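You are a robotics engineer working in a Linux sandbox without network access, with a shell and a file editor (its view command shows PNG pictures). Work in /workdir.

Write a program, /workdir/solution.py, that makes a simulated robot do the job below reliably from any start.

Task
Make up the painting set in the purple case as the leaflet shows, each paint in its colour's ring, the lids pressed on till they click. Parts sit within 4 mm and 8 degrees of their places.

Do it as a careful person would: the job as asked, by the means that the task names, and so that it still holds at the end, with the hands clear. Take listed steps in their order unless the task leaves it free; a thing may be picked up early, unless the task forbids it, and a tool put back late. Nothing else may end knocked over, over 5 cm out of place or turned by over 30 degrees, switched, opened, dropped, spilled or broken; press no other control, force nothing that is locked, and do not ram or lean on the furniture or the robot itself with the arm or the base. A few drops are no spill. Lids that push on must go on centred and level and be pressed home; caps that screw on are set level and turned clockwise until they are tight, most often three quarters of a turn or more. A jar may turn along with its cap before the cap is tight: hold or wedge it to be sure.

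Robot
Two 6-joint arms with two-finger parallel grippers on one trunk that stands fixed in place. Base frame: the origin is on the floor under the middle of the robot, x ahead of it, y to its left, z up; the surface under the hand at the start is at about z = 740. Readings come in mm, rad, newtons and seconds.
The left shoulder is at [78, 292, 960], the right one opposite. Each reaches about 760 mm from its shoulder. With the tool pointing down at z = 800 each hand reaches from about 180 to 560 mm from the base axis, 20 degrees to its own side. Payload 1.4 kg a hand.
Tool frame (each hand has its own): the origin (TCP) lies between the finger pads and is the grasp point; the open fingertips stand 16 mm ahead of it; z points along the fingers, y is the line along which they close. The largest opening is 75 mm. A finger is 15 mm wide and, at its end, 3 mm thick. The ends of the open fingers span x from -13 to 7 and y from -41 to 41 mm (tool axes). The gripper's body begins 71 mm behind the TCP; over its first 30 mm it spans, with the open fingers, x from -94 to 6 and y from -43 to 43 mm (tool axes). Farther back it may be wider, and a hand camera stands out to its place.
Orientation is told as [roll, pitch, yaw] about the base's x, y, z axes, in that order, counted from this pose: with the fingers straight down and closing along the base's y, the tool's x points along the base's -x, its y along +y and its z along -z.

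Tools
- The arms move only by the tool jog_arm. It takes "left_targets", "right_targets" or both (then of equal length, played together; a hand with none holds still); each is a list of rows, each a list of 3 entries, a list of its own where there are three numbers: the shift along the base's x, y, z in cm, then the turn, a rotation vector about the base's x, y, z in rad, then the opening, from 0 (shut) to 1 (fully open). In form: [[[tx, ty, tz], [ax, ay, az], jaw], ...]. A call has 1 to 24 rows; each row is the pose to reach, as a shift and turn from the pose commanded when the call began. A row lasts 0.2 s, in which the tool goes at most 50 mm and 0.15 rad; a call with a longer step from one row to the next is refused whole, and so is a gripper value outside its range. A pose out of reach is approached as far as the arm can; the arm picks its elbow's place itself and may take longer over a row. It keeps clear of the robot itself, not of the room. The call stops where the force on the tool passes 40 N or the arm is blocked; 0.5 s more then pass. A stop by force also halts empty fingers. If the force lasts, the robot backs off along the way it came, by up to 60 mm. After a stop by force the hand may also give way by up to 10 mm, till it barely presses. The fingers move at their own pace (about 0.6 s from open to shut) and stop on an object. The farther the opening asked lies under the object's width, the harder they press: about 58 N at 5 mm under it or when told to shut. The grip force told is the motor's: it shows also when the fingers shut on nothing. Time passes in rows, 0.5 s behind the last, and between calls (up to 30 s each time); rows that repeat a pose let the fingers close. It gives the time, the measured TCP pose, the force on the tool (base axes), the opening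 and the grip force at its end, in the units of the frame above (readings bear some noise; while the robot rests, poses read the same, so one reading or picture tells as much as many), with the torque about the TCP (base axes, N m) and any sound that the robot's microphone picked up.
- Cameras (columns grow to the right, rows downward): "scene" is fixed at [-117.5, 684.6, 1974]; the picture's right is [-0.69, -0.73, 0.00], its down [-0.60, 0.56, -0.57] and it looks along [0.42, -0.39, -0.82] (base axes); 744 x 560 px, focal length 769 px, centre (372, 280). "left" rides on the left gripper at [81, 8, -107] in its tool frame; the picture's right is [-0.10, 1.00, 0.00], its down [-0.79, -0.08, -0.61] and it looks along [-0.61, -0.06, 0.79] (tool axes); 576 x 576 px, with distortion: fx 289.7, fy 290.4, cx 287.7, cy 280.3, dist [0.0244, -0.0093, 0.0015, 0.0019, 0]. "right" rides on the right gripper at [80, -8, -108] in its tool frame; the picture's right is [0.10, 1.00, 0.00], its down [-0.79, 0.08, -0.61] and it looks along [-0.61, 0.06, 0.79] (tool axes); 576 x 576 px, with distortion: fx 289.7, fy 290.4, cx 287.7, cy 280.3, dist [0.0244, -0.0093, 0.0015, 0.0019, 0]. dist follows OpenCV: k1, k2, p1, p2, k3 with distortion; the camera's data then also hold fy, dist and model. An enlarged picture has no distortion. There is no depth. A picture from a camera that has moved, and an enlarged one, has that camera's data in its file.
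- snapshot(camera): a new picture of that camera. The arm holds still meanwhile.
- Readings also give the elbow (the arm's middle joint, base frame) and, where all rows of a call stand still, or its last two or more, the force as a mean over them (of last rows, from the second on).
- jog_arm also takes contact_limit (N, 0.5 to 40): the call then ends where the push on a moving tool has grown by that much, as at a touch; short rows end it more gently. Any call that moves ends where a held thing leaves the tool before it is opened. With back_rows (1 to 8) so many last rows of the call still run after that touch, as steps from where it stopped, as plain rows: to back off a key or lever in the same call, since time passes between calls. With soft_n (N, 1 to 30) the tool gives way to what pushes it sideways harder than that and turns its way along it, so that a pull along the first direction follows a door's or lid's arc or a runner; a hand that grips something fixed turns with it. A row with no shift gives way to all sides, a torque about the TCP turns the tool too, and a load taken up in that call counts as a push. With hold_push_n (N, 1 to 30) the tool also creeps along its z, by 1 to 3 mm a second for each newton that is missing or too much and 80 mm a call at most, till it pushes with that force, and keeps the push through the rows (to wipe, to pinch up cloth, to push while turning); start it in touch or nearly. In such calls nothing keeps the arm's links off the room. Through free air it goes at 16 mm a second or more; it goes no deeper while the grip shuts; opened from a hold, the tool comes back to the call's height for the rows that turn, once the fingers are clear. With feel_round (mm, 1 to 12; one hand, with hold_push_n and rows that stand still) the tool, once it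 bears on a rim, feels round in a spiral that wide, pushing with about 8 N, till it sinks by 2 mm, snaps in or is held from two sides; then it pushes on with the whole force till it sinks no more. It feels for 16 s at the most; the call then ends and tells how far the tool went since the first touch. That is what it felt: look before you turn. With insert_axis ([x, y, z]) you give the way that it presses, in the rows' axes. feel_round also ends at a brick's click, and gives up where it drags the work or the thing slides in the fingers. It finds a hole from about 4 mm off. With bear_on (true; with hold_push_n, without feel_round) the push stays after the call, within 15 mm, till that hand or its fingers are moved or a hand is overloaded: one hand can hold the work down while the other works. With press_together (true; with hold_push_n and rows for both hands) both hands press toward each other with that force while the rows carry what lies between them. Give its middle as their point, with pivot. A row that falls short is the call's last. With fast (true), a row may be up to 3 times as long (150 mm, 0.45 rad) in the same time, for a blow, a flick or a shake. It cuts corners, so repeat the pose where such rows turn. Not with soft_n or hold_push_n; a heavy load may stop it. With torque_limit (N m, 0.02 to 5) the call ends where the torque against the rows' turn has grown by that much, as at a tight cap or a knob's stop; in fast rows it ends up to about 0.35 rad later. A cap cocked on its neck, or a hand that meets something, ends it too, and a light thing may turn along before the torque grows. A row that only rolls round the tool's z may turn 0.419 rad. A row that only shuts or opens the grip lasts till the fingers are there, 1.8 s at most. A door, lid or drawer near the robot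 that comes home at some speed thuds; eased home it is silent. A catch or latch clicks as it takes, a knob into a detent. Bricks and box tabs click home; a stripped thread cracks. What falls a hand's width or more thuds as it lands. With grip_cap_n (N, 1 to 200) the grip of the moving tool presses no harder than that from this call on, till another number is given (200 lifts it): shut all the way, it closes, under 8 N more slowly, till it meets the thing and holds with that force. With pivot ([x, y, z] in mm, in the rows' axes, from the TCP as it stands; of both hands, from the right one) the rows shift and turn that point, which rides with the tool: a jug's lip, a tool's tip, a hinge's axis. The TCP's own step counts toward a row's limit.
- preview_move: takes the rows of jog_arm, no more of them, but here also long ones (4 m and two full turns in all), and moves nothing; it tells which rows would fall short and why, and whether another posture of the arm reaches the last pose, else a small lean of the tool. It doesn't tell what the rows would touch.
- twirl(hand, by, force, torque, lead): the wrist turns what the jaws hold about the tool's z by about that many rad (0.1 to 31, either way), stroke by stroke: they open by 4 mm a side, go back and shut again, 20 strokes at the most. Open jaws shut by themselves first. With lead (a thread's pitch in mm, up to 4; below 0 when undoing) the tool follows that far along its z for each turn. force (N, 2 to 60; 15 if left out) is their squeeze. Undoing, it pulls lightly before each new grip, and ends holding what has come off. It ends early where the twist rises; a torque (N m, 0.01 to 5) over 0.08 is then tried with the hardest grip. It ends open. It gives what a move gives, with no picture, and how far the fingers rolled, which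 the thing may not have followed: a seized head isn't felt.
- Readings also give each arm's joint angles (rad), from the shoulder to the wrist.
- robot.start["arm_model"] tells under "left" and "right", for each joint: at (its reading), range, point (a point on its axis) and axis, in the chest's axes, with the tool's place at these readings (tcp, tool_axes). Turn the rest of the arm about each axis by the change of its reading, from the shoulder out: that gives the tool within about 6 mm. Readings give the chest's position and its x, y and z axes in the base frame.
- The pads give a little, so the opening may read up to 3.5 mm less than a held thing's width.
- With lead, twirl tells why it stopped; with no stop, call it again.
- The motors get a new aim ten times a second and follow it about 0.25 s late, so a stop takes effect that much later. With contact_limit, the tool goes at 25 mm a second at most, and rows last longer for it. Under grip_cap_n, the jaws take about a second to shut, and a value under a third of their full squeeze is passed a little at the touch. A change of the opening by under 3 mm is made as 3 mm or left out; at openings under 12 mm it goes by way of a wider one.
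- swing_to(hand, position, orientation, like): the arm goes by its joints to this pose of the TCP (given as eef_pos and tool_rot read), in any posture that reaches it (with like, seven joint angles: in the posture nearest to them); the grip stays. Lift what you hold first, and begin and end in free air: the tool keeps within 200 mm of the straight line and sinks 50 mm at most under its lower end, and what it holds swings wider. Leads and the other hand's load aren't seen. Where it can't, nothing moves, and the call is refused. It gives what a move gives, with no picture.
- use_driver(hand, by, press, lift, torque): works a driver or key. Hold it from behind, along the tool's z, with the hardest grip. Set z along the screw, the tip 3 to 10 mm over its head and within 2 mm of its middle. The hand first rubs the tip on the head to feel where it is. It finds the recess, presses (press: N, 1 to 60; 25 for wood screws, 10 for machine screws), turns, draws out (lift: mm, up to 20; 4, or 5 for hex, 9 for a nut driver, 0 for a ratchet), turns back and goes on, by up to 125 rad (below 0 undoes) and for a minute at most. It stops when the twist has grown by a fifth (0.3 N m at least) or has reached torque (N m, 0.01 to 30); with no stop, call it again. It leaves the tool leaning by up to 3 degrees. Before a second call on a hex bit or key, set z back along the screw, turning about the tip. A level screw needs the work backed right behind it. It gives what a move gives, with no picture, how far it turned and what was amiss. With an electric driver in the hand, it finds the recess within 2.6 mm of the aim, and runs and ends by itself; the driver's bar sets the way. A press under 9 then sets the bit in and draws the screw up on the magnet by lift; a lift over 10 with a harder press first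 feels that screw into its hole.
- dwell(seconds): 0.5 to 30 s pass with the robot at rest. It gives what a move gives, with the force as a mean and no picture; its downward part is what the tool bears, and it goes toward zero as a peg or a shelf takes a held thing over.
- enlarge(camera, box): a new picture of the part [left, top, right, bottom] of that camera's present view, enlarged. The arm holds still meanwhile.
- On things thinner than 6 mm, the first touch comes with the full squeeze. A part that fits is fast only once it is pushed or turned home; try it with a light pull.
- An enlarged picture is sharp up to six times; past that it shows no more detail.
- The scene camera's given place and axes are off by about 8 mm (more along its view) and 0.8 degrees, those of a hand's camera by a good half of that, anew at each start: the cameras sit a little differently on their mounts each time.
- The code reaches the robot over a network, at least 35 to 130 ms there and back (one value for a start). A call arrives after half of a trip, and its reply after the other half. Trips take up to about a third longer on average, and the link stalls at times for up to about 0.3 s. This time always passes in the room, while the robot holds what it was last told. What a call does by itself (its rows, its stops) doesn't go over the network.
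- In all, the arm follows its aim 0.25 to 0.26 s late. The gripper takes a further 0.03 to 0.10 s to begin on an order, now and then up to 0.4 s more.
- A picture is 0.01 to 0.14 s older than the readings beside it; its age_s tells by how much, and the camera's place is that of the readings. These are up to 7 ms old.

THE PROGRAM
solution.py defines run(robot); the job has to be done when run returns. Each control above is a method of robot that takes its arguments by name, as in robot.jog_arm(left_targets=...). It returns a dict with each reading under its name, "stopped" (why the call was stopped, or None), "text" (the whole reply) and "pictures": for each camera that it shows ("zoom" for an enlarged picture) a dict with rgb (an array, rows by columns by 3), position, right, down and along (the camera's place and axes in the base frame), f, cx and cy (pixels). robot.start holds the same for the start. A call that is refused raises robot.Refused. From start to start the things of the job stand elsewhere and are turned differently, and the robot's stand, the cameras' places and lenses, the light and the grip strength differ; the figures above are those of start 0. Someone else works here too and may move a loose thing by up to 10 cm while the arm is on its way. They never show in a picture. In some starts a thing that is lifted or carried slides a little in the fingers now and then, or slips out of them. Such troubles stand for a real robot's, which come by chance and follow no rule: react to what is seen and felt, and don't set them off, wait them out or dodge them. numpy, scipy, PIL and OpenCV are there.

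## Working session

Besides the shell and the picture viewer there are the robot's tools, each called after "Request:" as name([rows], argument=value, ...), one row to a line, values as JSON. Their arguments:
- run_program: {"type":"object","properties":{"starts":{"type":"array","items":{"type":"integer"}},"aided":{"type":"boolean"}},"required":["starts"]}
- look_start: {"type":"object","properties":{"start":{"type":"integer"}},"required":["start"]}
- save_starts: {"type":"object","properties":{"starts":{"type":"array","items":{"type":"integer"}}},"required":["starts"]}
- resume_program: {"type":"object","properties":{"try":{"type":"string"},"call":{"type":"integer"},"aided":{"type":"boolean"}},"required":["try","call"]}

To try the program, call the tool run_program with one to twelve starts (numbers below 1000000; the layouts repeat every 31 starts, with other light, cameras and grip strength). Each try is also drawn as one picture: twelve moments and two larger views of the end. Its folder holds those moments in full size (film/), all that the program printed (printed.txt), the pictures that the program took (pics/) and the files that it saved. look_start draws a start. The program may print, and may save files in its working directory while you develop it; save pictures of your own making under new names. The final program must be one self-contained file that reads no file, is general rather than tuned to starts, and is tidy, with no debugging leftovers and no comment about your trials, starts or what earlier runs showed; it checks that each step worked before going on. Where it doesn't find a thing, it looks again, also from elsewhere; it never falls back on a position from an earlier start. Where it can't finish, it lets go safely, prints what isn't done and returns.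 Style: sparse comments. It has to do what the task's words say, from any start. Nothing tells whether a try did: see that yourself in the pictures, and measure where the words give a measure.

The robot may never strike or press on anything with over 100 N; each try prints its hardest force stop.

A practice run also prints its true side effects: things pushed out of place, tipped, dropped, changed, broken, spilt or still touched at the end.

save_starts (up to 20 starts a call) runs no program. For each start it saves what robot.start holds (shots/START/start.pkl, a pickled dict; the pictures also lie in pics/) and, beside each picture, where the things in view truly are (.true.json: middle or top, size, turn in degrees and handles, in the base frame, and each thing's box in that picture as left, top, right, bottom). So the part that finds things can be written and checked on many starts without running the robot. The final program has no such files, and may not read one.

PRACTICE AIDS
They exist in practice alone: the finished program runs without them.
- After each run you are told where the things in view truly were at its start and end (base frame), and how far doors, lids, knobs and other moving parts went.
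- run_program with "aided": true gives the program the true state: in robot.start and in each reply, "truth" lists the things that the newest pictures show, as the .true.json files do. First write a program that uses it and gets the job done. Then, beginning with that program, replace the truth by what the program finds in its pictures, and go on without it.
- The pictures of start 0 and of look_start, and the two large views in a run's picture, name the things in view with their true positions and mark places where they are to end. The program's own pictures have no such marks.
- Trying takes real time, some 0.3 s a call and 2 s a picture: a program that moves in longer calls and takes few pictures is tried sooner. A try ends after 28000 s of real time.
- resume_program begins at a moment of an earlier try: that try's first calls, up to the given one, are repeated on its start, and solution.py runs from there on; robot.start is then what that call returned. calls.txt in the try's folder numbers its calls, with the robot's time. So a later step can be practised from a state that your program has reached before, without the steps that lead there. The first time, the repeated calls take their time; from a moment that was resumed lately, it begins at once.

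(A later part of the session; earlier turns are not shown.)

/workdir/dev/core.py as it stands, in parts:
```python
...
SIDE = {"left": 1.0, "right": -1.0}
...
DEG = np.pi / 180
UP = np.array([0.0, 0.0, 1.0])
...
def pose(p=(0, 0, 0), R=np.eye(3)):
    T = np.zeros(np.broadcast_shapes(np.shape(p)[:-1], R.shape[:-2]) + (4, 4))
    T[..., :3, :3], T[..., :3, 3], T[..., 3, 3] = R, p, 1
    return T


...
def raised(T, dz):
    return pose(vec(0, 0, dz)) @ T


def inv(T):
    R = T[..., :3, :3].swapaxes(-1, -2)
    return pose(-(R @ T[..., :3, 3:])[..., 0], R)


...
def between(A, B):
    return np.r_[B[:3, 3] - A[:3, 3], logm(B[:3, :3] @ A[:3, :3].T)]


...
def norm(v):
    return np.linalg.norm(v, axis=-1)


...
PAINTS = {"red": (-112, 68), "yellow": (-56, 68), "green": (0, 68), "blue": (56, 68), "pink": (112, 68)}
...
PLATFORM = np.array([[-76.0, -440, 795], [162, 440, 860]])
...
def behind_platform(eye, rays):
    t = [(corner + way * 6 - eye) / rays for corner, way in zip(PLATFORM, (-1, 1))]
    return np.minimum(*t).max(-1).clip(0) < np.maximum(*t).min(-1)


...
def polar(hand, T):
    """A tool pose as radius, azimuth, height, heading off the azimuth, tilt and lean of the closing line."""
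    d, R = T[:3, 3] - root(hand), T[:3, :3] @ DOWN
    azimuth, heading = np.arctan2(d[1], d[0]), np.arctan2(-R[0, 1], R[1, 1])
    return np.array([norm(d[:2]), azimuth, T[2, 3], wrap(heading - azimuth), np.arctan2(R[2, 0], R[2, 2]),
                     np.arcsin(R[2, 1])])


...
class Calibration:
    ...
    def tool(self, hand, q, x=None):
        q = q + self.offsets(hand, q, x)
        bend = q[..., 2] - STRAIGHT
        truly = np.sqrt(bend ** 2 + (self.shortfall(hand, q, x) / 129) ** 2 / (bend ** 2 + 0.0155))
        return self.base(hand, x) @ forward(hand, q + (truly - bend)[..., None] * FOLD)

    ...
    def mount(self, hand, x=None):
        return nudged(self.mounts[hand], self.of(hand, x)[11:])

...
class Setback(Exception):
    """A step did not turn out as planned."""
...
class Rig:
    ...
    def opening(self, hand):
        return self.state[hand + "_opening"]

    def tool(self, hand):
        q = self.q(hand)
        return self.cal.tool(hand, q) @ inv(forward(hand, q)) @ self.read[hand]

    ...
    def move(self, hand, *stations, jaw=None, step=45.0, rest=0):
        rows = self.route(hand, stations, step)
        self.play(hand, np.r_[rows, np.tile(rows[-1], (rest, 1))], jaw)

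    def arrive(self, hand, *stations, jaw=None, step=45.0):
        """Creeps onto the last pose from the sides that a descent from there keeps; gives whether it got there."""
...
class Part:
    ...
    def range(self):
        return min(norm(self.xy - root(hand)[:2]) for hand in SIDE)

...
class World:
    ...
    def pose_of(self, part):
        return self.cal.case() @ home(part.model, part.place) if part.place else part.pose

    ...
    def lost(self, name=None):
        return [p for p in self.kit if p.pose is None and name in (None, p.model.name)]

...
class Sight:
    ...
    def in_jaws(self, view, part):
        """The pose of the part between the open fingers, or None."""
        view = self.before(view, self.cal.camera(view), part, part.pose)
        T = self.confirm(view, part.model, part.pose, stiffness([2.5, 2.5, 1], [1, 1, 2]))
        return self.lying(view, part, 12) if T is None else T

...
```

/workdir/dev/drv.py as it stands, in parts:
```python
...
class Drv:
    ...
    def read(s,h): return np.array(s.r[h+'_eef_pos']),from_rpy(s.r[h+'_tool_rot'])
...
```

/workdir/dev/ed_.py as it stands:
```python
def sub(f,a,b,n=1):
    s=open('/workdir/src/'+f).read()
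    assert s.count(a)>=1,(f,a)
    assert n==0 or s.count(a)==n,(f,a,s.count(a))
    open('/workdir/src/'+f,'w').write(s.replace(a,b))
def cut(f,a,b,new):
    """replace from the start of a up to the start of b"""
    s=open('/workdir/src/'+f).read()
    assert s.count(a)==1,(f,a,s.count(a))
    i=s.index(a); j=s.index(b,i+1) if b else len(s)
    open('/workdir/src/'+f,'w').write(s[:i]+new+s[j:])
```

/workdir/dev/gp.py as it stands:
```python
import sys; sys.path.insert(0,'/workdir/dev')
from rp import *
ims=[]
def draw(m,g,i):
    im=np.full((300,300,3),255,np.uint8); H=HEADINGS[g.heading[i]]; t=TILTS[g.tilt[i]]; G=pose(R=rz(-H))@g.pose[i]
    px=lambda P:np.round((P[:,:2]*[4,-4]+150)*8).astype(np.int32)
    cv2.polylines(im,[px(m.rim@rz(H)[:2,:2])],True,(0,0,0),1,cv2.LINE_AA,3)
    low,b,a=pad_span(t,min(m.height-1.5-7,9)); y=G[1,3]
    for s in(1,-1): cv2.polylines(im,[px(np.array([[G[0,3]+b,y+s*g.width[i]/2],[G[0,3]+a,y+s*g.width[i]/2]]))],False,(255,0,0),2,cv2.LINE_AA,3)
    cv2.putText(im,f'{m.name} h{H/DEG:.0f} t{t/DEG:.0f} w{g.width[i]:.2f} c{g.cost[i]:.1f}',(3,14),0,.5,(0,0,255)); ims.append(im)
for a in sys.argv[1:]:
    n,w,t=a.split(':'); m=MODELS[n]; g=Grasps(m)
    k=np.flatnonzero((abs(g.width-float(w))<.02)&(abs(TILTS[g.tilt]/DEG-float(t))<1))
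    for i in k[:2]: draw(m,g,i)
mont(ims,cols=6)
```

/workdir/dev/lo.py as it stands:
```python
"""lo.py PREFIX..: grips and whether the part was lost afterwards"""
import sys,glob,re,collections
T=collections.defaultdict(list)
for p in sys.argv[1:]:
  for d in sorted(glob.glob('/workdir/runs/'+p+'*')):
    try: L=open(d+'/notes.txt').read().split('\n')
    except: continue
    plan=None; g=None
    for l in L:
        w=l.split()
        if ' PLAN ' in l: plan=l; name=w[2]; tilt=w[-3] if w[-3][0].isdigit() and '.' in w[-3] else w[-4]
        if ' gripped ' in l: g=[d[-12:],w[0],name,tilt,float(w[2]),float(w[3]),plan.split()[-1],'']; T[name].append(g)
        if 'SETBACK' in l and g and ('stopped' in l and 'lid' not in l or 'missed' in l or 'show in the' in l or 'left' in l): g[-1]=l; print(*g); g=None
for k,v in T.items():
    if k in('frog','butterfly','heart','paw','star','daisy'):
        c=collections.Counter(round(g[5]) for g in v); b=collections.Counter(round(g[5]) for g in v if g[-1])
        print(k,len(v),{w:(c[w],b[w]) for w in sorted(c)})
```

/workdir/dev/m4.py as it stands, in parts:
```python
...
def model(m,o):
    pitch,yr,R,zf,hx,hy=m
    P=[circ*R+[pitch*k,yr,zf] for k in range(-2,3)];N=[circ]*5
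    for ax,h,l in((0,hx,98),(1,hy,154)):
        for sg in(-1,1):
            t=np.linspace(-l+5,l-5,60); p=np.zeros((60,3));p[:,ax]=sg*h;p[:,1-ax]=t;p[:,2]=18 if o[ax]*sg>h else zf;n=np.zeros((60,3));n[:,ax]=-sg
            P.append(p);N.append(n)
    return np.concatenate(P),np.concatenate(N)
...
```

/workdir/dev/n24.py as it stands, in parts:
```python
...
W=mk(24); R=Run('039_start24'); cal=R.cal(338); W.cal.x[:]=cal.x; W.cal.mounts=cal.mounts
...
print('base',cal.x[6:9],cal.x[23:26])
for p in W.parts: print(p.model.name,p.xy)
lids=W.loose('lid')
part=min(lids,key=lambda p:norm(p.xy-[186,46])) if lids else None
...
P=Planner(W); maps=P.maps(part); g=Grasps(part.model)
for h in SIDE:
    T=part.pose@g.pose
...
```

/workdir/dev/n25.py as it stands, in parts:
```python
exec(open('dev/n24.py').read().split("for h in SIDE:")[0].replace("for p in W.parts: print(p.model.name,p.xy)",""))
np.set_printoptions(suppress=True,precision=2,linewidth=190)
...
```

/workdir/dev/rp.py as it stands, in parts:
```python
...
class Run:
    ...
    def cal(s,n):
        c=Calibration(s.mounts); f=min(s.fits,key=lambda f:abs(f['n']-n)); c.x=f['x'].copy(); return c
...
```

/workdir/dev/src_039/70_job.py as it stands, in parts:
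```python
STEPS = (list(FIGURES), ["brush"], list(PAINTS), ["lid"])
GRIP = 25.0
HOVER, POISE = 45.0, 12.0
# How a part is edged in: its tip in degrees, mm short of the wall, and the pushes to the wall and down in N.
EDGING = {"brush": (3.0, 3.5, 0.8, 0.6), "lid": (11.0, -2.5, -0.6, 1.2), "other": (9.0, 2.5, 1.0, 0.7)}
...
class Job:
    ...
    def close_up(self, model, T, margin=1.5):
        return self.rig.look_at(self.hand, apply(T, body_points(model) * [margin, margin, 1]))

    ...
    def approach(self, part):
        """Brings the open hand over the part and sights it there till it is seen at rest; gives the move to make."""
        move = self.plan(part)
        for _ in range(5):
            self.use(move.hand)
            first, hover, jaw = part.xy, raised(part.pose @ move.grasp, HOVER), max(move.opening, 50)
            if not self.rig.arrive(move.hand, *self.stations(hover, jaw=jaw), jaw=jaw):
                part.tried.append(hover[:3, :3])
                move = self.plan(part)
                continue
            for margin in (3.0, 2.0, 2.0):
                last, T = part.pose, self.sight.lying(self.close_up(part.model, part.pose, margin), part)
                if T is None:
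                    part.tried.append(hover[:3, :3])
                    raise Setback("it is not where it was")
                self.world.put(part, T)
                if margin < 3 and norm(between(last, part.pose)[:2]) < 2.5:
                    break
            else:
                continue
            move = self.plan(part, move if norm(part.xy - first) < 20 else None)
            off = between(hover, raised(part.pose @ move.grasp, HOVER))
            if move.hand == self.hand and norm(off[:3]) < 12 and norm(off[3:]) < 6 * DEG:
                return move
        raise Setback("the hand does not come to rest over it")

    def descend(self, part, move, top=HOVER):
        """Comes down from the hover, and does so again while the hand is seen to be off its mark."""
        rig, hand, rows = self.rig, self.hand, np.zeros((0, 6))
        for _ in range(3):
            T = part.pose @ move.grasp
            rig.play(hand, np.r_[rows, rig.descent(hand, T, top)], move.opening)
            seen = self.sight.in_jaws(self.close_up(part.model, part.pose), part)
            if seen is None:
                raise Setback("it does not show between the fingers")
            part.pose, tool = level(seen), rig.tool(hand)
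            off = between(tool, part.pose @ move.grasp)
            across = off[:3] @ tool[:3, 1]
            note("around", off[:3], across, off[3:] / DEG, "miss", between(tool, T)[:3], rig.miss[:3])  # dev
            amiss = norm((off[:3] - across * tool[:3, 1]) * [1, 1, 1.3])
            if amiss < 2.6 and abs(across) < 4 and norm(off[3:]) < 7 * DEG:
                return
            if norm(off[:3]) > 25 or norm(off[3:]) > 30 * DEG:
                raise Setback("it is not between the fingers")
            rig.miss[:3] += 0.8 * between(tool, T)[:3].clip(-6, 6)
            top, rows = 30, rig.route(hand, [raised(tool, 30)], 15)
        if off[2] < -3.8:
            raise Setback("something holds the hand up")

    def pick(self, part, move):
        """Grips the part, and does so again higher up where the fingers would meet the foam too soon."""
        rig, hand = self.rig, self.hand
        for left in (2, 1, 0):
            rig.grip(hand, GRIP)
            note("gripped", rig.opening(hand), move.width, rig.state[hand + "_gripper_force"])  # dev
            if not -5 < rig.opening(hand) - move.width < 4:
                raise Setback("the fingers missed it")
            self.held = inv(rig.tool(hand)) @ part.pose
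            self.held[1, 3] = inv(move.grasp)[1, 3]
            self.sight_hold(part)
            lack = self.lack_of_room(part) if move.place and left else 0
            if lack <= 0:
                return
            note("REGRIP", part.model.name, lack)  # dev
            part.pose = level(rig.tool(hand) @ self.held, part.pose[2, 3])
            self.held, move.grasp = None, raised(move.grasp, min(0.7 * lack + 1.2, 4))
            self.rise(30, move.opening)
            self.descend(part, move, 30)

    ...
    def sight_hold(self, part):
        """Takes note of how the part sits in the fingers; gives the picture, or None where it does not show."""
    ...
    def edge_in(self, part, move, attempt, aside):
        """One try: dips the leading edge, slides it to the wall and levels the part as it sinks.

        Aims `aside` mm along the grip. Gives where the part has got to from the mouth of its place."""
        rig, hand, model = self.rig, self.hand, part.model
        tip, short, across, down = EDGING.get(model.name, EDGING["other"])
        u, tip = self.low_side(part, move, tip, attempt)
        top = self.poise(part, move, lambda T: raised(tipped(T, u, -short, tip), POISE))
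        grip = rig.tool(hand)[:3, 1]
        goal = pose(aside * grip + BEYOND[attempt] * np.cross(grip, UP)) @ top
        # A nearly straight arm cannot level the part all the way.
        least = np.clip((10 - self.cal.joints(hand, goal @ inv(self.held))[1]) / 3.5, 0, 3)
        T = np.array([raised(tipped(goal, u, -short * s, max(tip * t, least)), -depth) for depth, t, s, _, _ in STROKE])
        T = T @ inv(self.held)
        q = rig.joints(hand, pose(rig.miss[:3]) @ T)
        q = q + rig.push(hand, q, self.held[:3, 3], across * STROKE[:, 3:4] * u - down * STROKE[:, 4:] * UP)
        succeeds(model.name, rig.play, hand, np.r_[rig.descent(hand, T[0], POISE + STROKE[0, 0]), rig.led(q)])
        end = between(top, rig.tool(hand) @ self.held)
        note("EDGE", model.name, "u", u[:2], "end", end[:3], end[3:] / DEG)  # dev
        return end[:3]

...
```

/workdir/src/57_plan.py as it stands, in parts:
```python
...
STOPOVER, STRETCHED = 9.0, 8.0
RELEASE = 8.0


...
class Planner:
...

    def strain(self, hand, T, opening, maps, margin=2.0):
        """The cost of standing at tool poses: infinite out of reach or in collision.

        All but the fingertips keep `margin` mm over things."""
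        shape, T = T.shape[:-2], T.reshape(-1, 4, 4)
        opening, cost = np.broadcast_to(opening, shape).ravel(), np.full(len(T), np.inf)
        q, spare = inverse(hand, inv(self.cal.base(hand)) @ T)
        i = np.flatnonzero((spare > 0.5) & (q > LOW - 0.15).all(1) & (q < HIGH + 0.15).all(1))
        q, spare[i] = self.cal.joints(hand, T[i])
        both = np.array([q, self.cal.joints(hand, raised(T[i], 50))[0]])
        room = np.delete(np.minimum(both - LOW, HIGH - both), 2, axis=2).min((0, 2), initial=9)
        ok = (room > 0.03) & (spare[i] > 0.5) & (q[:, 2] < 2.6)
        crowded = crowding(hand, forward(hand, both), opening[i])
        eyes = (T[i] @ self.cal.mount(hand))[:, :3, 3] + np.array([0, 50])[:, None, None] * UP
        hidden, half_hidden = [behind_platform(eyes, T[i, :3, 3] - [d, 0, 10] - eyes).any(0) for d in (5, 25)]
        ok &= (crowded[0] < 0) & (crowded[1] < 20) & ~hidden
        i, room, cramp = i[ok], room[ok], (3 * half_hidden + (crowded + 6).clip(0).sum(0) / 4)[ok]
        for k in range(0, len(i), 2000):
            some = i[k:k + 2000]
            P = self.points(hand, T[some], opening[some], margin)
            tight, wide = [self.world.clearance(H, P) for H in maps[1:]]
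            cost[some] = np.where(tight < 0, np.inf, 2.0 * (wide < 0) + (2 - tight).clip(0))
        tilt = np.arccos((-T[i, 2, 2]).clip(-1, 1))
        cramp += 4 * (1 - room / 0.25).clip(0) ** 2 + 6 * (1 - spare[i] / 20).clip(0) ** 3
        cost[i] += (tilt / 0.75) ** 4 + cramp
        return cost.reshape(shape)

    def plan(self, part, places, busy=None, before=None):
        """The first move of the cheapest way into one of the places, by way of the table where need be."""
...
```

```bash
cd /workdir; cp dev/src_039/* src/; sed -n 1,358p src/36_parts.py
```

```text
class Upright:
    """A part with upright walls, in its own frame: z from its foot, turned as it lies in the case."""
    GRID = 0.25

    def __init__(self, name, rim, height, rounding, symmetry, colour="white"):
        self.name, self.height, self.rounding, self.symmetry, self.colour = name, height, rounding, symmetry, colour
        self.spin = 0 if symmetry else 2
        self.rim = resample(rim, 1.5)
        self.out = outward(self.rim)
        self.radius = norm(self.rim).max()
        self.layers = [("wall", lifted(self.rim, z)) for z in np.linspace(0, height - rounding / 2, 7)]
        self.layers.append(("white", self.layers[-1][1]))
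        inside = np.zeros((320, 320), np.uint8)
        cv2.fillPoly(inside, [np.round((rim / self.GRID + 159.5) * 16).astype(np.int32)], 1, shift=4)
        self.depth = cv2.distanceTransform(inside, cv2.DIST_L2, 5) * self.GRID

    def blocks(self, P, eye):
        """Whether the lines of sight through the points P pass through the part."""
        z = np.linspace(0.1, self.height - 0.1, 40)
        d = P - eye
        d[:, 2] = np.minimum(d[:, 2], -0.05 * norm(d[:, :2]))
        xy = P[:, None, :2] + d[:, None, :2] * ((z - P[:, 2:]) / d[:, 2:])[..., None]
        inset = self.rounding - np.sqrt(self.rounding ** 2 - np.maximum(z - self.height + self.rounding, 0) ** 2)
        return (sample(self.depth, xy / self.GRID + 159.5) > inset + 0.3).any(1)

    def edges(self, eye):
        """The outline as seen from eye: points, tangents, inward directions and the colours inside."""
        N = lifted(self.out, 0)
        along, r = np.cross(UP, N), self.rounding
        centre = lifted(self.rim, self.height - r) - r * N
        ray = unit(centre - eye)
        away = (ray * N).sum(1)
        top = unit(N * abs(ray[:, 2:]) + UP * abs(away)[:, None])
        near = away < 0
        P = np.where(near[:, None], lifted(self.rim, 0), centre + r * top)
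        N = np.where(near[:, None], unit(N - UP), top)
        grazing = np.flatnonzero(near != np.roll(near, 1))
        for z in np.arange(2, self.height - r, 1.5):
            P = np.r_[P, lifted(self.rim[grazing], z)]
            N, along = np.r_[N, lifted(self.out[grazing], 0)], np.r_[along, np.tile(UP, (len(grazing), 1))]
        free = ~self.blocks(P + 0.6 * N, eye)
        return P[free], along[free], -N[free], np.zeros((free.sum(), 3))

    def creases(self, eye):
        return self.edges(eye)[:2]


class Pot(Upright):
    LABEL, NECK, MOUTH, PAINT = 0.9, 21.0, 13.33, 27.7

    def __init__(self, colour):
        super().__init__(colour, circle(15, 96), 30.0, 1.6, 0, colour)
        hue = "red" if colour == "pink" else colour
        self.layers = [(hue if z < self.NECK else "wall", lifted(self.rim, z)) for z in (0, 7, 14, 20, 21, 25, 30)]
        self.layers += [("white", lifted(self.rim, 30)), (hue, lifted(circle(12.8), 29.3))]

    def edges(self, eye):
        P, along, inward, tints = super().edges(eye)
        P[:, 2] = np.maximum(P[:, 2], self.LABEL)
        tints[P[:, 2] < self.NECK] = TINT[self.colour]
        N = lifted(circle(1, 56), 0)
        facing = (N * unit(eye * [1, 1, 0])).sum(1)
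        band = (facing > 0.3) & (norm(eye[:2]) > 0.2 * eye[2])
        mouth = N * self.MOUTH + UP * np.where(facing > 0, 30, self.PAINT)[:, None]
        steep = eye[2] - 30 > np.where(facing > 0, 0.1, 0.6) * norm(eye[:2])
        more = np.r_[(N * 15 + UP * self.NECK)[band], mouth[steep]]
        around = np.cross(UP, unit(more * [1, 1, 0]))
        into = np.where(more[:, 2:] == self.NECK, -UP, np.cross(UP, around))
        return (np.r_[P, more], np.r_[along, around], np.r_[inward, into],
                np.r_[tints, np.tile(TINT[self.colour], (len(more), 1))])

    def creases(self, eye):
        P, along = turned_lines(eye, 15, (self.LABEL, self.NECK, 29), ((14.1, 30), (self.MOUTH, 30)))
        paint = lifted(circle(self.MOUTH, 72), self.PAINT)
        paint = paint[norm((paint + (eye - paint) * (30 - self.PAINT) / max(eye[2] - self.PAINT, 1))[:, :2]) < self.MOUTH - 0.5]
        return np.r_[P, paint], np.r_[along, unit(np.cross(UP, paint))]


class Lid(Upright):
    def __init__(self):
        super().__init__("lid", circle(17.5, 96), 11.7, 1.3, 0)


def turned_lines(eye, radius, levels, on_top):
    """The lines on a round part that show from eye, as points and tangents."""
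    N = lifted(circle(1, 72), 0)
    near = N[N @ unit(eye * [1, 1, 0]) > 0.35]
    rings = [near * radius + z * UP for z in levels] + [N * r + z * UP for r, z in on_top if eye[2] > z + 8]
    P = np.concatenate(rings)
    turn_off = np.arccos(min(radius / norm(eye[:2]), 1))
    z = np.arange(levels[0] + 1, levels[-1], 1.0)
    sides = np.concatenate([radius * rz(a) @ unit(eye * [1, 1, 0]) + z[:, None] * UP for a in (turn_off, -turn_off)])
    return np.r_[P, sides], np.r_[unit(np.cross(UP, P)), np.tile(UP, (len(sides), 1))]


class Brush:
    """Lies along y with its bristles ahead."""
    name, symmetry, spin, height, radius = "brush", 1, 1, 10.0, 63.0
    END, FERRULE, BRISTLES, TIP, BLUNT = -62.5, 25.0, 43.0, 62.5, 3.7
    AXIS = np.array([0.0, 1.0, 0.0])

    def __init__(self):
        self.rim = resample(np.array([[5, self.END], [5, self.TIP], [-5, self.TIP], [-5, self.END]]), 2.5)
        self.out = outward(self.rim)
        spans = (("red", self.END, self.FERRULE), ("grey", self.FERRULE, self.BRISTLES), ("tan", self.BRISTLES, 60))
        self.layers = [(hue, np.array([[w, a, z], [w, b, z], [-w, b, z], [-w, a, z]]))
                       for w, z in ((3.5, 1.5), (5, 5), (3.5, 8.5)) for hue, a, b in spans]

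    def ring(self, eye, y, radius, side):
        """The half of a ring round the brush that faces eye, or with side -1 the other: points and tangents."""
        N = np.insert(circle(1, 40), 1, 0, axis=1)
        N = N[side * N @ unit((eye - [0, 0, 5]) * [1, 0, 1]) > 0.4]
        return radius * N + [0, y, 5], np.cross(N, self.AXIS)

    def edges(self, eye):
        y = np.arange(self.END + 3, self.FERRULE - 1, 2.0)
        centre = vec(0, np.r_[y, y], 5)
        N = unit(np.cross(centre - eye, self.AXIS)) * np.repeat([1, -1], len(y))[:, None]
        collar, end = self.ring(eye, self.FERRULE, 5, 1), self.ring(eye, self.END, self.BLUNT, np.sign(eye[1] - self.END))
        P, along = np.r_[centre + 5 * N, collar[0], end[0]], np.r_[np.tile(self.AXIS, (len(N), 1)), collar[1], end[1]]
        inward = np.r_[-N, np.tile(-self.AXIS, (len(collar[0]), 1)), np.tile(self.AXIS, (len(end[0]), 1))]
        return P, along, inward, np.tile(TINT["handle"], (len(P), 1))

    def creases(self, eye):
        return [np.r_[a, b] for a, b in zip(self.edges(eye), self.ring(eye, self.BRISTLES, 5, 1))]

    def head_shows(self, view, cam, T):
        """How much the ferrule and the bristles stand out from what lies beside them; middling where hidden."""
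        centre = apply(T, vec(0, np.arange(self.FERRULE + 3, self.TIP - 6), 5))
        aside = 8 * unit(np.cross(centre - cam[:3, 3], T[:3, 1]))
        u = view.project(cam, np.array([centre, centre + aside, centre - aside]))
        logs = sample(view.log, u)
        return np.where(view.shows(u).all(0), norm(logs[1:] - logs[0]).min(0).clip(0, 0.4), 0.15).mean()

    def right_way_round(self, view, cam, T):
        other = T @ flat(0, self.END + self.FERRULE, np.pi, 0)
        return other if self.head_shows(view, cam, other) > self.head_shows(view, cam, T) + 0.05 else T


class Sunk:
    """A part of which only what stands above a level shows."""

    def __init__(self, model, depth):
        self.whole, self.depth, self.name, self.spin, self.height = model, depth, model.name, model.spin, model.height

    def edges(self, eye):
        return self.above(self.whole.edges(eye))

    def creases(self, eye):
        return self.above(self.whole.creases(eye))

    def above(self, lines):
        return [a[lines[0][:, 2] > self.depth] for a in lines]


def shrunk(P, by):
    P = resample(P, 0.5)
    Q = P - by * outward(P)
    return Q[norm(Q[:, None] - P).min(1) > by - 0.03]


MODELS = {name: Upright(name, shrunk(outline(POCKETS[name]), 1.0), height, rounding, symmetry)
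          for name, height, rounding, symmetry in (("star", 16.7, 2.4, 5), ("butterfly", 16.1, 2.0, 1),
                                                   ("daisy", 16.1, 2.7, 6), ("frog", 16.7, 2.0, 1),
                                                   ("heart", 18.4, 1.8, 1), ("paw", 15.9, 1.7, 1))}
MODELS.update({colour: Pot(colour) for colour in PAINTS})
MODELS.update(lid=Lid(), brush=Brush())


def off_white(logs, white):
    d = logs - white
    return np.hypot(greenness(d), 0.25 * (d[..., 0] - d[..., 2]))


def hue_maps(logs, white):
    """For each hue, from -1 to 1, how much the pixels look like it."""
    c, light = chroma(logs - white), (logs - white).mean(-1)
    plain = (0.085 - off_white(logs, white)) / 0.04
    maps = {"white": np.minimum(plain, (light + 0.95) / 0.15), "grey": plain + 0.5,
            "tan": np.minimum((c[..., 0] - c[..., 2] - 0.12) / 0.1, (c[..., 0] - c[..., 1] + 0.02) / 0.03)}
    maps["wall"] = np.maximum(maps["white"], np.minimum(maps["tan"], (0.6 - c[..., 0] + c[..., 2]) / 0.1).clip(-1, 0.5))
    for hue, tint, least in (("red", "handle", 0.2), ("yellow", "yellow", 0.6), ("green", "green", 0.33),
                             ("blue", "blue", 0.3)):
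        amount = c @ unit(TINT[tint])
        maps[hue] = np.minimum((amount - least) / 0.08, (amount / (norm(c) + 1e-6) - 0.82) / 0.06)
    return {hue: m.clip(-1, 1).astype(np.float32) for hue, m in maps.items()}


def match(view, cam, spot, choices, span):
    """Slides silhouettes over the picture round a spot. Gives (score, model, pose), the best first."""
    middle = np.r_[spot[:2], spot[2] + 8]
    centre, scale = view.project(cam, middle), view.f / max((middle - cam[:3, 3]) @ cam[:3, 2], 30)
    half = int(max(model.radius for model, _ in choices) * 1.25 + 14)
    steps = np.arange(-half - span, half + span + 1)
    u = centre + scale * vec(*np.meshgrid(steps, steps))
    shown = view.shows(u)
    maps = {hue: m * shown for hue, m in hue_maps(sample(view.log, u), view.white).items()}
    found = []
    for model, yaw in choices:
        T = flat(*spot[:2], yaw, spot[2])
        hues = sorted({hue for hue, _ in model.layers})
        drawn = np.zeros((2 * half + 1, 2 * half + 1), np.uint8)
        for hue, P in model.layers:
            corners = ((view.project(cam, apply(T, P)) - centre) / scale + half).clip(-999, 999)
            cv2.fillPoly(drawn, [np.round(corners * 8).astype(np.int32)], hues.index(hue) + 1, shift=3)
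        score = sum(cv2.matchTemplate(maps[hue], (drawn == i + 1).astype(np.float32), cv2.TM_CCORR)
                    for i, hue in enumerate(hues))
        _, best, _, at = cv2.minMaxLoc(score)
        T[:2, 3] = view.ground(cam, centre + scale * (np.array(at) - span), middle[2])[:2]
        found.append((best, model, T))
    return sorted(found, key=lambda f: -f[0])


class Fit:
    """A part's pose fitted to its edges in a picture, with the share of the visible edge that agrees."""

    def __init__(self, view, cam, model, guess, prior, reaches=(4, 2.5, 1.5, 1), start=None):
        self.model, self.pose = model, guess if start is None else start
        self.share, self.shown, self.crisp = 0.0, 0.0, 0.0
        self.points = np.zeros((0, 2))  # dev
        scale = view.f / max((guess[:3, 3] - cam[:3, 3]) @ cam[:3, 2], 30)
        axis = np.r_[0, 0, 0, guess[:3, model.spin]] * bool(model.spin)
        self.guess, self.prior, self.unspun = guess, prior, 1e6 * np.outer(axis, axis)
        prior = prior + self.unspun
        for reach in reaches:
            eye = inv(self.pose) @ cam
            P, along, inward, tints = model.edges(eye[:3, 3])
            u, n = view.normals(eye, P, along, inward)
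            shown = view.shows(u) & view.shows(u - 3 * n)
            if shown.sum() < 12:
                self.share = 0.0
                return
            P, u, n, tints = apply(self.pose, P[shown]), u[shown], n[shown], tints[shown]
            pixels = max(round(reach * scale), 3)
            offset, strength, _, _ = scan(view, u, n, pixels, lambda c: self.likeness(c, tints, view.white))
            ok = (strength > 0.025) & view.shows(u + (offset[:, None] - 2) * n)
            g = view.slopes(cam, P[ok], n[ok])
            x, _, r = robust_step(np.c_[g, np.cross(P[ok] - self.pose[:3, 3], g)], offset[ok], prior,
                                  between(self.pose, guess), max(0.6, 0.25 * scale, pixels / 5))
            self.pose = nudged(self.pose, x)
            self.share = np.exp(-0.5 * (r / max(0.8, 0.45 * scale)) ** 2).sum() / len(u)
            self.shown = shown.mean()
            self.points = u[ok] + offset[ok, None] * n[ok]  # dev

    def sharpen(self, view, cam, prior=None):
        """Moves the pose onto the sharpest lines nearby, trying several distances from the camera.

        The height of a figure's top is fitted too, as its relief shows in the outline."""
        prior = np.pad((self.prior if prior is None else prior) + self.unspun, (0, 1))
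        prior[6, 6], x = 1.5 if self.model.name in FIGURES else 1e4, np.zeros(7)
        for ranges in ((0, -1.5, 1.5, -3, 3, -5, 5), (0,)):
            eye, middle = inv(self.pose) @ cam, apply(self.pose, UP * self.model.height / 2)
            scale = view.f / ((middle - cam[:3, 3]) @ cam[:3, 2])
            P, along = self.model.creases(eye[:3, 3])
            u, n = view.normals(eye, P, along, along)
            shown = view.shows(u)
            if shown.sum() < 12:
                return self
            top, P, u, n = P[shown, 2] > self.model.height / 2, apply(self.pose, P[shown]), u[shown], n[shown]
            offsets, weights = ridges(view, u, n, max(1.1 * scale, 3))
            g = view.slopes(cam, P, n)
            J = np.c_[g, np.cross(P - self.pose[:3, 3], g), top * (g @ self.pose[:3, 2])]
            pull, tries, taller = np.r_[between(self.pose, self.guess), 0], [], x[6]
            for further in ranges:
                x = np.r_[further * unit(middle - cam[:3, 3]), 0, 0, 0, taller]
                for spread in np.maximum(scale * np.array([0.22, 0.15, 0.1, 0.07, 0.07, 0.07]), 0.5):
                    near = weights * np.exp(-0.5 * ((offsets - (J @ x)[:, None]) / spread) ** 2)
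                    w = near / (near.sum(1, keepdims=True) + 0.15) / (2 * spread) ** 2
                    x = np.linalg.solve(J.T @ (J * w.sum(1)[:, None]) + prior, J.T @ (w * offsets).sum(1) + prior @ pull)
                tries.append((np.log1p(near.sum(1) / 0.15).sum() / 4 - 0.5 * (x - pull) @ prior @ (x - pull), x))
            x = max(tries, key=lambda t: t[0])[1]
            self.pose = nudged(self.pose, x[:6])
            self.crisp = (weights * np.exp(-0.5 * ((offsets - (J @ x)[:, None]) / max(0.2 * scale, 0.7)) ** 2)).max(1).mean()
        return self

    @staticmethod
    def likeness(logs, tints, white):
        pale = 0.3 * np.minimum((logs - white).mean(-1) + 0.7, 0) - np.minimum(off_white(logs, white), 0.3)
        coloured = 0.4 * ((logs - white) * unit(tints)[:, None]).sum(-1)
        return np.where(tints.any(1)[:, None], coloured, pale)


LYING = stiffness([15, 15, 3], [1.5, 1.5, 15])
ASKEW = stiffness([15, 15, 4], [9, 9, 15])
FAR_OFF = stiffness([15, 15, 0.1], [0.5, 0.5, 15])


def paint_of(view, cam, T):
    """Tells red from pink by the deepest colour, as glare pales the paint."""
    side = 15 * unit((cam[:3, 3] - T[:3, 3]) * [1, 1, 0])
    depth = 0
    for P in (lifted(circle(7, 12), 28), np.array([rz(a) @ side + z * UP for a in (-0.5, 0, 0.5) for z in (8, 12, 16)])):
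        u = view.project(cam, T[:3, 3] + P)
        logs = sample(view.log, u[None])[0]
        depth = max(depth, np.median((logs[:, 0] - logs[:, 1]) * view.shows(u)))
    return "red" if depth > 0.92 else "pink"


def best_fit(view, cam, spot, choices, span, prior, tries=4):
    view = view.about(cam, spot, 70)
    fits, found = [], match(view, cam, spot, choices, span)
    for score, model, T in found:
        if score < max(60, 0.7 * found[0][0]) or len(fits) == tries:
            break
        period = 2 * np.pi / max(model.symmetry, 1)
        if not any(f.model is model and abs(wrap(yaw_of(f.pose) - yaw_of(T), period)) < 16 * DEG for f in fits):
            fits.append(Fit(view, cam, model, T, prior))
            fits[-1].merit = fits[-1].share + 0.5 * score / found[0][0]
    best = max(fits, key=lambda f: f.merit, default=None)
    if best is None or best.share < 0.6 or best.shown < 0.5:
        return None
    if best.model.name in ("red", "pink"):
        best.model = MODELS[paint_of(view, cam, best.pose)]
    if best.model.name == "brush":
        best.pose = best.model.right_way_round(view, cam, best.pose)
    return best


def turns_of(model):
    period = 360 / model.symmetry if model.symmetry else 1
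    return [(model, a * DEG) for a in np.arange(0, period, 12)]


UPRIGHTS = [c for name, model in MODELS.items() if name not in ("pink", "brush") for c in turns_of(model)]


def detect(view, cam, low, high, skip, fit_at):
    """All the parts that show between two corners of the table, but for spots that `skip` turns down."""
    step = 2.0
    logs, shown, P = view.plan_view(cam, TABLE + 14, low, high, step)
    maps = {hue: np.where(shown, m, -1).astype(np.float32) for hue, m in hue_maps(logs, view.white).items()}
    reach = norm(vec(*np.mgrid[-30:31, -30:31])) * step
    disc, ring = [m.astype(np.float32) / m.sum() for m in (reach <= 11, abs(reach - 52) < 8)]
    thing = cv2.filter2D(np.max([maps[hue] for hue in ("white", "red", "yellow", "green", "blue")], 0), -1, disc)
    bare = shown & (table_green(logs) | (logs.mean(-1) < view.light - 0.8))
    thing[cv2.filter2D(bare.astype(np.float32), -1, ring) < 0.25 * cv2.filter2D(shown.astype(np.float32), -1, ring)] = -1
    thing = cv2.GaussianBlur(thing, (0, 0), 3)
    fits = []
    for _ in range(40):
        i = np.unravel_index(thing.argmax(), thing.shape)
        if thing[i] < 0.25:
            break
        fit = None if skip(P[i]) else fit_at(view, P[i][:2], UPRIGHTS, 16)
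        thing[norm(P - P[i]) < 22] = -1
        if fit and not any(norm(f.pose[:2, 3] - fit.pose[:2, 3]) < 20 for f in fits):
            fits.append(fit)
            thing[norm(P[..., :2] - fit.pose[:2, 3]) < fit.model.radius + 6] = -1
    count, labels = cv2.connectedComponents((maps["red"] > 0).astype(np.uint8))
    for label in range(1, count):
        points = P[labels == label]
        if 80 < len(points) < 600 and not skip(points.mean(0)):
            middle, (w, h), angle = cv2.minAreaRect(points[:, :2].astype(np.float32))
            if max(w, h) > 50 and min(w, h) < 35:
                yaw = angle * DEG + (w > h) * np.pi / 2
                fits.append(fit_at(view, np.array(middle), [(MODELS["brush"], yaw + a) for a in (0, np.pi)], 35))
    return [f for f in fits if f]
```

```bash
cd /workdir/dev; python3 - <<'E'
from ed_ import *
sub('57_plan.py','''    def strain(self, hand, T, opening, maps, margin=2.0):''','''    def hidden(self, hand, T, short=5.0):
        """Whether the platform hides from the hand's camera a spot so many mm short of the fingertips."""
        eye = (T @ self.cal.mount(hand))[..., :3, 3]
        return np.any([behind_platform(e, T[..., :3, 3] - [short, 0, 10] - e) for e in (eye, eye + 50 * UP)], 0)

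    def lookout(self, hand, T):
        """The hover over a tool pose, moved forward where the platform is in the camera's way."""
        ahead = max(PLATFORM[1, 0] + 15 - (T @ self.cal.mount(hand))[0, 3], 0) * self.hidden(hand, T)
        return pose((ahead, 0, HOVER)) @ T

    def strain(self, hand, T, opening, maps, margin=2.0):''')
cut('57_plan.py','''        eyes = (T[i] @ self.cal.mount(hand))''','''        for k in range(0, len(i), 2000):''','''        ok &= (crowded[0] < 0) & (crowded[1] < 20)
        cramp = 6 * self.hidden(hand, T[i]) + 3 * self.hidden(hand, T[i], 25) + (crowded + 6).clip(0).sum(0) / 4
        i, room, cramp = i[ok], room[ok], cramp[ok]
''')
sub('57_plan.py','RELEASE = 8.0\n','RELEASE, HOVER = 8.0, 45.0\n')
sub('70_job.py','GRIP = 25.0\nHOVER, POISE = 45.0, 12.0\n','GRIP, POISE = 25.0, 12.0\n')
sub('70_job.py','''            first, hover, jaw = part.xy, raised(part.pose @ move.grasp, HOVER), max(move.opening, 50)
''','''            first, hover, jaw = part.xy, self.planner.lookout(move.hand, part.pose @ move.grasp), max(move.opening, 50)
''')
sub('70_job.py','''            off = between(hover, raised(part.pose @ move.grasp, HOVER))
            if move.hand == self.hand and norm(off[:3]) < 12 and norm(off[3:]) < 6 * DEG:
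                return move
''','''            T = part.pose @ move.grasp
            off = between(hover, self.planner.lookout(move.hand, T))
            if move.hand == self.hand and norm(off[:3]) < 12 and norm(off[3:]) < 6 * DEG:
                if not self.planner.hidden(move.hand, T) or self.rig.arrive(move.hand, raised(T, HOVER)):
                    return move
''')
sub('70_job.py','''            seen = self.sight.in_jaws(self.close_up(part.model, part.pose), part)
            if seen is None:
                raise Setback("it does not show between the fingers")
''','''            hidden = self.planner.hidden(hand, T)
            seen = part.pose if hidden else self.sight.in_jaws(self.close_up(part.model, part.pose), part)
            if seen is None:
                raise Setback("it does not show between the fingers")
''')
sub('70_job.py','''            self.held[1, 3] = inv(move.grasp)[1, 3]
            self.sight_hold(part)
''','''            self.held[1, 3] = inv(move.grasp)[1, 3]
            if not self.planner.hidden(hand, rig.tool(hand)):
                self.sight_hold(part)
''')
sub('70_job.py','''        end = between(top, rig.tool(hand) @ self.held)
''','''        if abs(rig.opening(hand) - move.width) > 8:
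            raise Setback("it has left the fingers")
        end = between(top, rig.tool(hand) @ self.held)
''')
E
cd ..; python3 dev/build.py; python3 - <<'E'
exec(open('dev/n24.py').read().split("for h in SIDE:")[0].replace("for p in W.parts: print(p.model.name,p.xy)",""))
for c in PAINTS:
    p=W.lost(c)[0]; p.place=c; p.pose=W.pose_of(p)
m=P.plan(part,['red'],'left'); T=part.pose@m.grasp; print(type(m).__name__,m.hand,m.cost,np.arccos(-m.grasp[2,2])/DEG,polar(m.hand,T)*[1,57,1,57,57,57],m.place,P.hidden(m.hand,T),P.lookout(m.hand,T)[:3,3],T[:3,3])
E
python3 dev/nf.py lid butterfly red; python3 dev/lo.py 03
```

```text
[417.4 155.9] -176.6763378725776 corners [[571.1 269. ]
 [251.6 250.5]
 [263.7  42.8]
 [583.1  61.4]]
base [11.  -0.1 -2.2] [-7.  -1.5  0.3]
Move left 17.349031171012516 14.0 [282.9 -63.8 760.3  63.8 -13.9   0. ] red True [226.2  45.5 805.3] [183.6  45.5 760.3]
[ 0.    0.01 -0.    0.   -0.    0.    0.   -0.04 -0.   -0.   -0.02  0.    0.    0.    0.    0.    0.  ]
lid
   0 16.4/-32r   0 |  7.9/-32r   0 |  6.7/-32r   0 |  5.4/-32r   0 |  2.3/-32l   0 |  2.1/-24r  20 |  2.1/-24l  20 |  2.0/-14l -30 |  0.0/  0l -50
  48 16.4/-32l   0 |  7.9/-32r   0 |  6.6/-32l   0 |  5.4/-32l   0 |  2.3/-32l   0 |  2.1/-24l -20 |  2.1/-24l  20 |  1.7/ 49r 150 |  0.0/  0l -50
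  90 16.4/-32l   0 |  7.9/-32r   0 |  6.6/-32l   0 |  5.4/-32l   0 |  2.3/-32l   0 |  2.1/-24l -20 |  2.1/-24l  20 |  1.7/ 49r 150 |  0.0/  0l -50
 135 16.4/-32l   0 |  8.7/-32l -10 |  6.6/-32l   0 |  5.4/-32l   0 |  2.3/-32l   0 |  2.1/-24l -20 |  2.1/ 49r 160 |  1.3/ 45r 160 |  0.0/  0l -50
 200 16.4/-32l   0 |  8.7/-32l -10 |  6.6/-32l   0 |  5.4/-32l   0 |  2.3/-32l   0 |  2.1/-24l -20 |  2.1/-24l  20 |  1.7/ 49r 150 |  0.0/  0l -50
 250 16.4/-32l   0 |  8.7/-32l -10 |  6.6/-32l   0 |  5.4/-32l   0 |  2.3/-32l   0 |  2.1/-24l -20 |  2.1/-24l  20 |  2.0/-14l -30 |  0.0/  0l -40
 300 16.4/-32l   0 |  8.7/-32l -10 |  6.6/-32l   0 |  5.4/-32l   0 |  2.3/-32l   0 |  2.1/-24l -20 |  2.1/-24l  20 |  2.0/-14l -30 |  1.7/ 49r 120
 350 16.4/-32l   0 |  8.7/-32l -10 |  6.6/-32l   0 |  5.4/-32l   0 |  2.3/-32l   0 |  2.1/-24l -20 |  2.1/-24l  20 |  2.0/-14l -30 |  2.0/-14l -50
 394 16.4/-32l   0 |  8.7/-32l -10 |  6.6/-32l   0 |  5.4/-32l   0 |  2.3/-32l   0 |  2.1/-24l -20 |  2.1/-24l  20 |  2.0/-14l -30 |  0.0/  0l  50
 450  3.6/-32l  60 |  2.3/-32l  50 |  2.1/-24l  20 |  2.0/-14l  10 |  0.6/  0l   0 |  0.0/  0l   0 |  0.0/  0l   0 |  0.0/  0l -20 |  0.0/  0l -50
butterfly
   0    inf  4/24  | 12.2/-32r -30 |  9.1/-32l  15 |  7.4/-32r -20 |  3.9/-32r -40 |  3.4/-24r -40 |  3.1/-32l  10 |  2.7/-32r -55 |  0.9/ 40r 145
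  48    inf  4/24  | 12.2/-32r -30 |  9.1/-32l  15 |  7.8/-32l  15 |  3.8/ 52r 150 |  3.4/-24l   5 |  3.1/-32l  10 |  2.8/-14l  -5 |  0.9/ 40r 145
  90    inf  4/24  | 12.3/-32r -30 |  9.1/-32l  15 |  7.8/-32l  15 |  3.7/-24r -30 |  3.4/-24l   5 |  3.1/-32l  10 |  2.7/ 49r 155 |  0.9/ 40r 145
 135    inf  4/24  | 12.3/-32r -30 |  9.1/-32l  15 |  7.8/-32l  15 |  3.6/-32r -25 |  3.4/-24l   5 |  3.1/-32l  10 |  2.6/ 49r 155 |  0.9/ 40r 145
 200    inf  4/24  | 12.3/-32l -30 |  9.1/-32l  15 |  7.8/-32l  15 |  3.7/-24l -30 |  3.4/-24l   5 |  3.1/-32l  10 |  2.5/ 49r 155 |  1.4/ 34r 150
 250    inf  4/24  | 12.3/-32l -30 |  9.1/-32l  15 |  7.9/-32l  15 |  4.0/-32l -40 |  3.4/-24l   5 |  3.1/-32l  10 |  2.7/-32l -55 |  1.8/ 45r 115
 300    inf  4/24  | 12.3/-32l -30 |  9.1/-32l  15 |  7.9/-32l  15 |  4.0/-32l -40 |  3.4/-24l   5 |  3.1/-32l  10 |  2.7/-32l -55 |  2.2/-14l  10
 350    inf  4/24  | 12.2/-32l -30 |  9.1/-32l  15 |  7.9/-32l  15 |  3.9/-32l -40 |  3.4/-24l   5 |  3.1/-32l  10 |  2.7/-32l -55 |  2.4/-14l -20
 394    inf  3/24  | 12.2/-32l -30 |  9.1/-32l  15 |  7.9/-32l  15 |  3.9/-32l -40 |  3.4/-24l   5 |  3.1/-32l  10 |  2.7/-32l -55 |  1.6/  0l  60
 450  5.0/-32l  20 |  3.6/-32l  20 |  3.4/-24l  35 |  3.3/-14l  20 |  3.3/-14l  20 |  2.6/-24l -25 |  2.4/-14l -25 |  1.0/  0l   0 |  0.4/  0l  55
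red
   0 16.4/-32r   0 |  7.9/-32r   0 |  6.6/-32r   0 |  5.4/-32r   0 |  2.3/-32l   0 |  2.1/-24r  20 |  2.1/-24l   0 |  2.0/ 45r 150 |  0.0/  0l -40
  48 16.4/-32l   0 |  7.9/-32r   0 |  6.6/-32l   0 |  5.4/-32l   0 |  2.3/-32l   0 |  2.1/-24l -20 |  2.1/-24l   0 |  1.4/ 45r 150 |  0.0/  0l -40
  90 16.4/-32l   0 |  7.9/-32r   0 |  6.6/-32l   0 |  5.4/-32l   0 |  2.3/-32l   0 |  2.1/-24l -20 |  2.1/-24l   0 |  1.3/ 45r 150 |  0.0/  0l -40
 135 16.4/-32l   0 |  8.7/-32l -10 |  6.6/-32l   0 |  5.4/-32l   0 |  2.3/-32l   0 |  1.9/ 49r 160 |  1.7/ 45r 160 |  1.1/ 40r 160 |  0.0/  0l -40
 200 16.4/-32l   0 |  8.7/-32l -10 |  6.6/-32l   0 |  5.3/-32l   0 |  2.3/-32l   0 |  2.1/-24l -20 |  2.1/ 49r 150 |  1.2/ 45r 150 |  0.0/  0l -40
 250 16.4/-32l   0 |  8.7/-32l -10 |  6.6/-32l   0 |  5.3/-32l   0 |  2.3/-32l   0 |  2.1/-24l -20 |  2.1/-24l   0 |  1.7/ 49r 140 |  0.0/  0l -40
 300 16.4/-32l   0 |  8.7/-32l -10 |  6.6/-32l   0 |  5.3/-32l   0 |  2.3/-32l   0 |  2.1/-24l -20 |  2.1/-24l   0 |  2.0/-14l -30 |  0.8/ 40r 100
 350 16.4/-32l   0 |  8.7/-32l -10 |  6.6/-32l   0 |  5.3/-32l   0 |  2.3/-32l   0 |  2.1/-24l -20 |  2.1/-24l   0 |  2.0/-14l -30 |  0.0/  0l  50
 394 16.4/-32l   0 |  8.7/-32l -10 |  6.6/-32l   0 |  5.3/-32l   0 |  2.3/-32l   0 |  2.1/-24l -20 |  2.1/-24l   0 |  2.0/-14l -30 |  0.0/  0l -40
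 450  3.6/-32l  60 |  2.3/-32l  60 |  2.1/-24l  20 |  2.0/-14l  10 |  0.8/  0l   0 |  0.0/  0l   0 |  0.0/  0l   0 |  0.0/  0l   0 |  0.0/  0l   0
/030_start41 [124] star 52.00 40.4 41.44 15.33 [135] SETBACK star stopped in row 21 (left hand):
/030_start41 [196] heart 19.00 52.9 54.39 0.18 [199] SETBACK heart stopped in row 5 (left hand): 
/030_start41 [229] butterfly 27.00 52.8 54.13 0.87 [232] SETBACK butterfly stopped in row 9 (left hand): 
/030_start52 [127] heart 0.00 50.2 51.42 0.00 [130] SETBACK heart stopped in row 12 (left hand):
/030_start57 [123] heart 19.00 52.4 54.0 0.12 [126] SETBACK heart stopped in row 18 (left hand):
/037_start39 [117] butterfly 34.00 38.6 40.47 1.87 [120] SETBACK butterfly stopped in row 16 (left hand):
/037_start57 [81] paw 0.00 0.6 42.09 0.02 [81] SETBACK paw the fingers missed it
/037_start59 [105] daisy 0.00 38.8 39.85 0.00 [108] SETBACK daisy stopped in row 9 (left hand): 
/037_start67 [101] butterfly 49.00 0.4 52.88 14.52 [101] SETBACK butterfly the fingers missed it
/037_start67 [212] butterfly 45.00 35.9 41.37 14.17 [212] SETBACK butterfly the fingers missed it
/037_start69 [128] butterfly 27.00 50.5 52.88 1.32 [131] SETBACK butterfly stopped in row 24 (right hand)
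/037_start72 [62] star 52.00 40.3 41.44 15.47 [91] SETBACK star stopped in row 21 (left hand):
039_start100 [131] butterfly 27.00 47.4 52.88 1.33 [131] SETBACK butterfly the fingers missed it
039_start103 [104] star 45.00 41.4 42.32 5.71 [107] SETBACK star stopped in row 9 (left hand): 
039_start103 [182] frog 34.00 42.7 44.28 1.67 [189] SETBACK frog stopped in row 12 (left hand):
039_start103 [208] frog 40.00 35.0 36.36 6.86 [211] SETBACK frog stopped in row 5 (left hand): 
039_start103 [225] frog 40.00 33.6 36.36 9.45 [228] SETBACK frog stopped in row 5 (left hand): 
/039_start98 [69] butterfly 49.00 21.8 52.88 11.00 [69] SETBACK butterfly the fingers missed it
butterfly 58 {34: (1, 0), 35: (3, 0), 40: (2, 1), 41: (6, 1), 52: (3, 0), 53: (25, 4), 54: (18, 1)}
paw 44 {41: (9, 0), 42: (13, 1), 46: (15, 0), 47: (7, 0)}
heart 48 {51: (26, 1), 53: (2, 0), 54: (19, 2), 55: (1, 0)}
frog 45 {36: (2, 2), 38: (13, 0), 39: (1, 0), 41: (3, 0), 44: (6, 1), 45: (3, 0), 50: (1, 0), 51: (16, 0)}
daisy 40 {40: (37, 1), 43: (1, 0), 44: (2, 0)}
star 40 {41: (2, 2), 42: (38, 1)}
```

```bash
cd /workdir; python3 dev/gp.py butterfly:52.88:27 butterfly:52.88:49 butterfly:54.13:27 butterfly:41.37:45 butterfly:40.47:34 frog:36.36:40 frog:44.28:34 star:41.44:52 star:42.32:45; for r in 037_start67 039_start98 039_start100; do grep -n -B6 "fingers missed" runs/$r/notes.txt | cut -c1-170; done
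```

```text
70-[96] gripped 51.50 52.88 25.90
71-[97] in hand [-2.4 -1.2  3.5] [-2.9  2.   1.4] 0.46 0.38 7
72-[97] REGRIP butterfly 4.03
73-[100] confirm butterfly [3.5 1.3 0.8] [ 1.5 -0.2  0.4] 0.74 0.50 0.76
74-[100] around [1.9 0.9 0.7] -0.38 [ 0.2 -0.3  0.6] miss [-1.6 -0.4 -0.1] [3.2 0.7 2.6]
75-[101] gripped 0.40 52.88 0.00
76:[101] SETBACK butterfly the fingers missed it
--
179-[208] lying butterfly [ 1.2 -0.2 -1. ] 739.76 0.88 0.88 1.00
180-[209] lying butterfly [ 0.2 -0.  -0.2] 739.52 0.89 0.89 1.00
181-[209] PLAN butterfly [706.3 108. ] left 45.00 None 14.17
182-[211] confirm butterfly [ 0.1 -0.   1.1] [ 0.6 -1.3  0.1] 0.60 0.51 1.00
183-[211] around [ 0.4  1.2 -0.5] 1.30 [-0.1  0.2  0.3] miss [ 0.4  1.3 -1.6] [ 0.  -0.7  0.9]
184-[212] gripped 35.90 41.37 21.30
185:[212] SETBACK butterfly the fingers missed it
43-[64] around [4.  5.5 2.5] 2.45 [ 0.1 -0.4 -0.5] miss [ 1.5  0.5 -0.8] [0.5 0.6 3.7]
44-[66] confirm butterfly [-1.2  0.2  0.2] [ 1.8  0.5 -0.8] 0.64 0.54 0.72
45-[66] around [-0.6  1.   2.2] 1.20 [ 0.3 -0.5 -0.9] miss [0.7 0.8 2. ] [1.7 1.  3. ]
46-[68] confirm butterfly [-0.4 -0.3  1.5] [ 1.8  0.5 -1.3] 0.57 0.48 0.76
47-[68] around [-1.6 -1.1 -2.5] -0.05 [-0.   0.  -1.5] miss [-1.1 -0.9 -4. ] [2.3 1.6 4.6]
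48-[69] gripped 21.80 52.88 20.40
49:[69] SETBACK butterfly the fingers missed it
106-[126] around [-1.2  2.6  1. ] -1.61 [ 0.2 -0.2  0.4] miss [-0.   1.2  0.7] [-0.2  0.3  0.2]
107-[128] confirm butterfly [-0.2  0.1  0.1] [-0.3  0.4  0.1] 0.83 0.71 1.00
108-[128] around [0.2 1.  2.4] -0.98 [ 0.4 -0.2  0.1] miss [0.4 1.  2.3] [-0.2  1.3  0.8]
109-[130] confirm butterfly [ 0.  -0.3 -0.1] [-0.2  0.2 -0.1] 0.86 0.75 1.00
110-[130] around [ 0.6  0.2 -1. ] -0.47 [ 0.2 -0.6 -0.1] miss [ 0.6  0.5 -1. ] [0.1 2.  2.6]
111-[131] gripped 47.40 52.88 21.40
112:[131] SETBACK butterfly the fingers missed it
```

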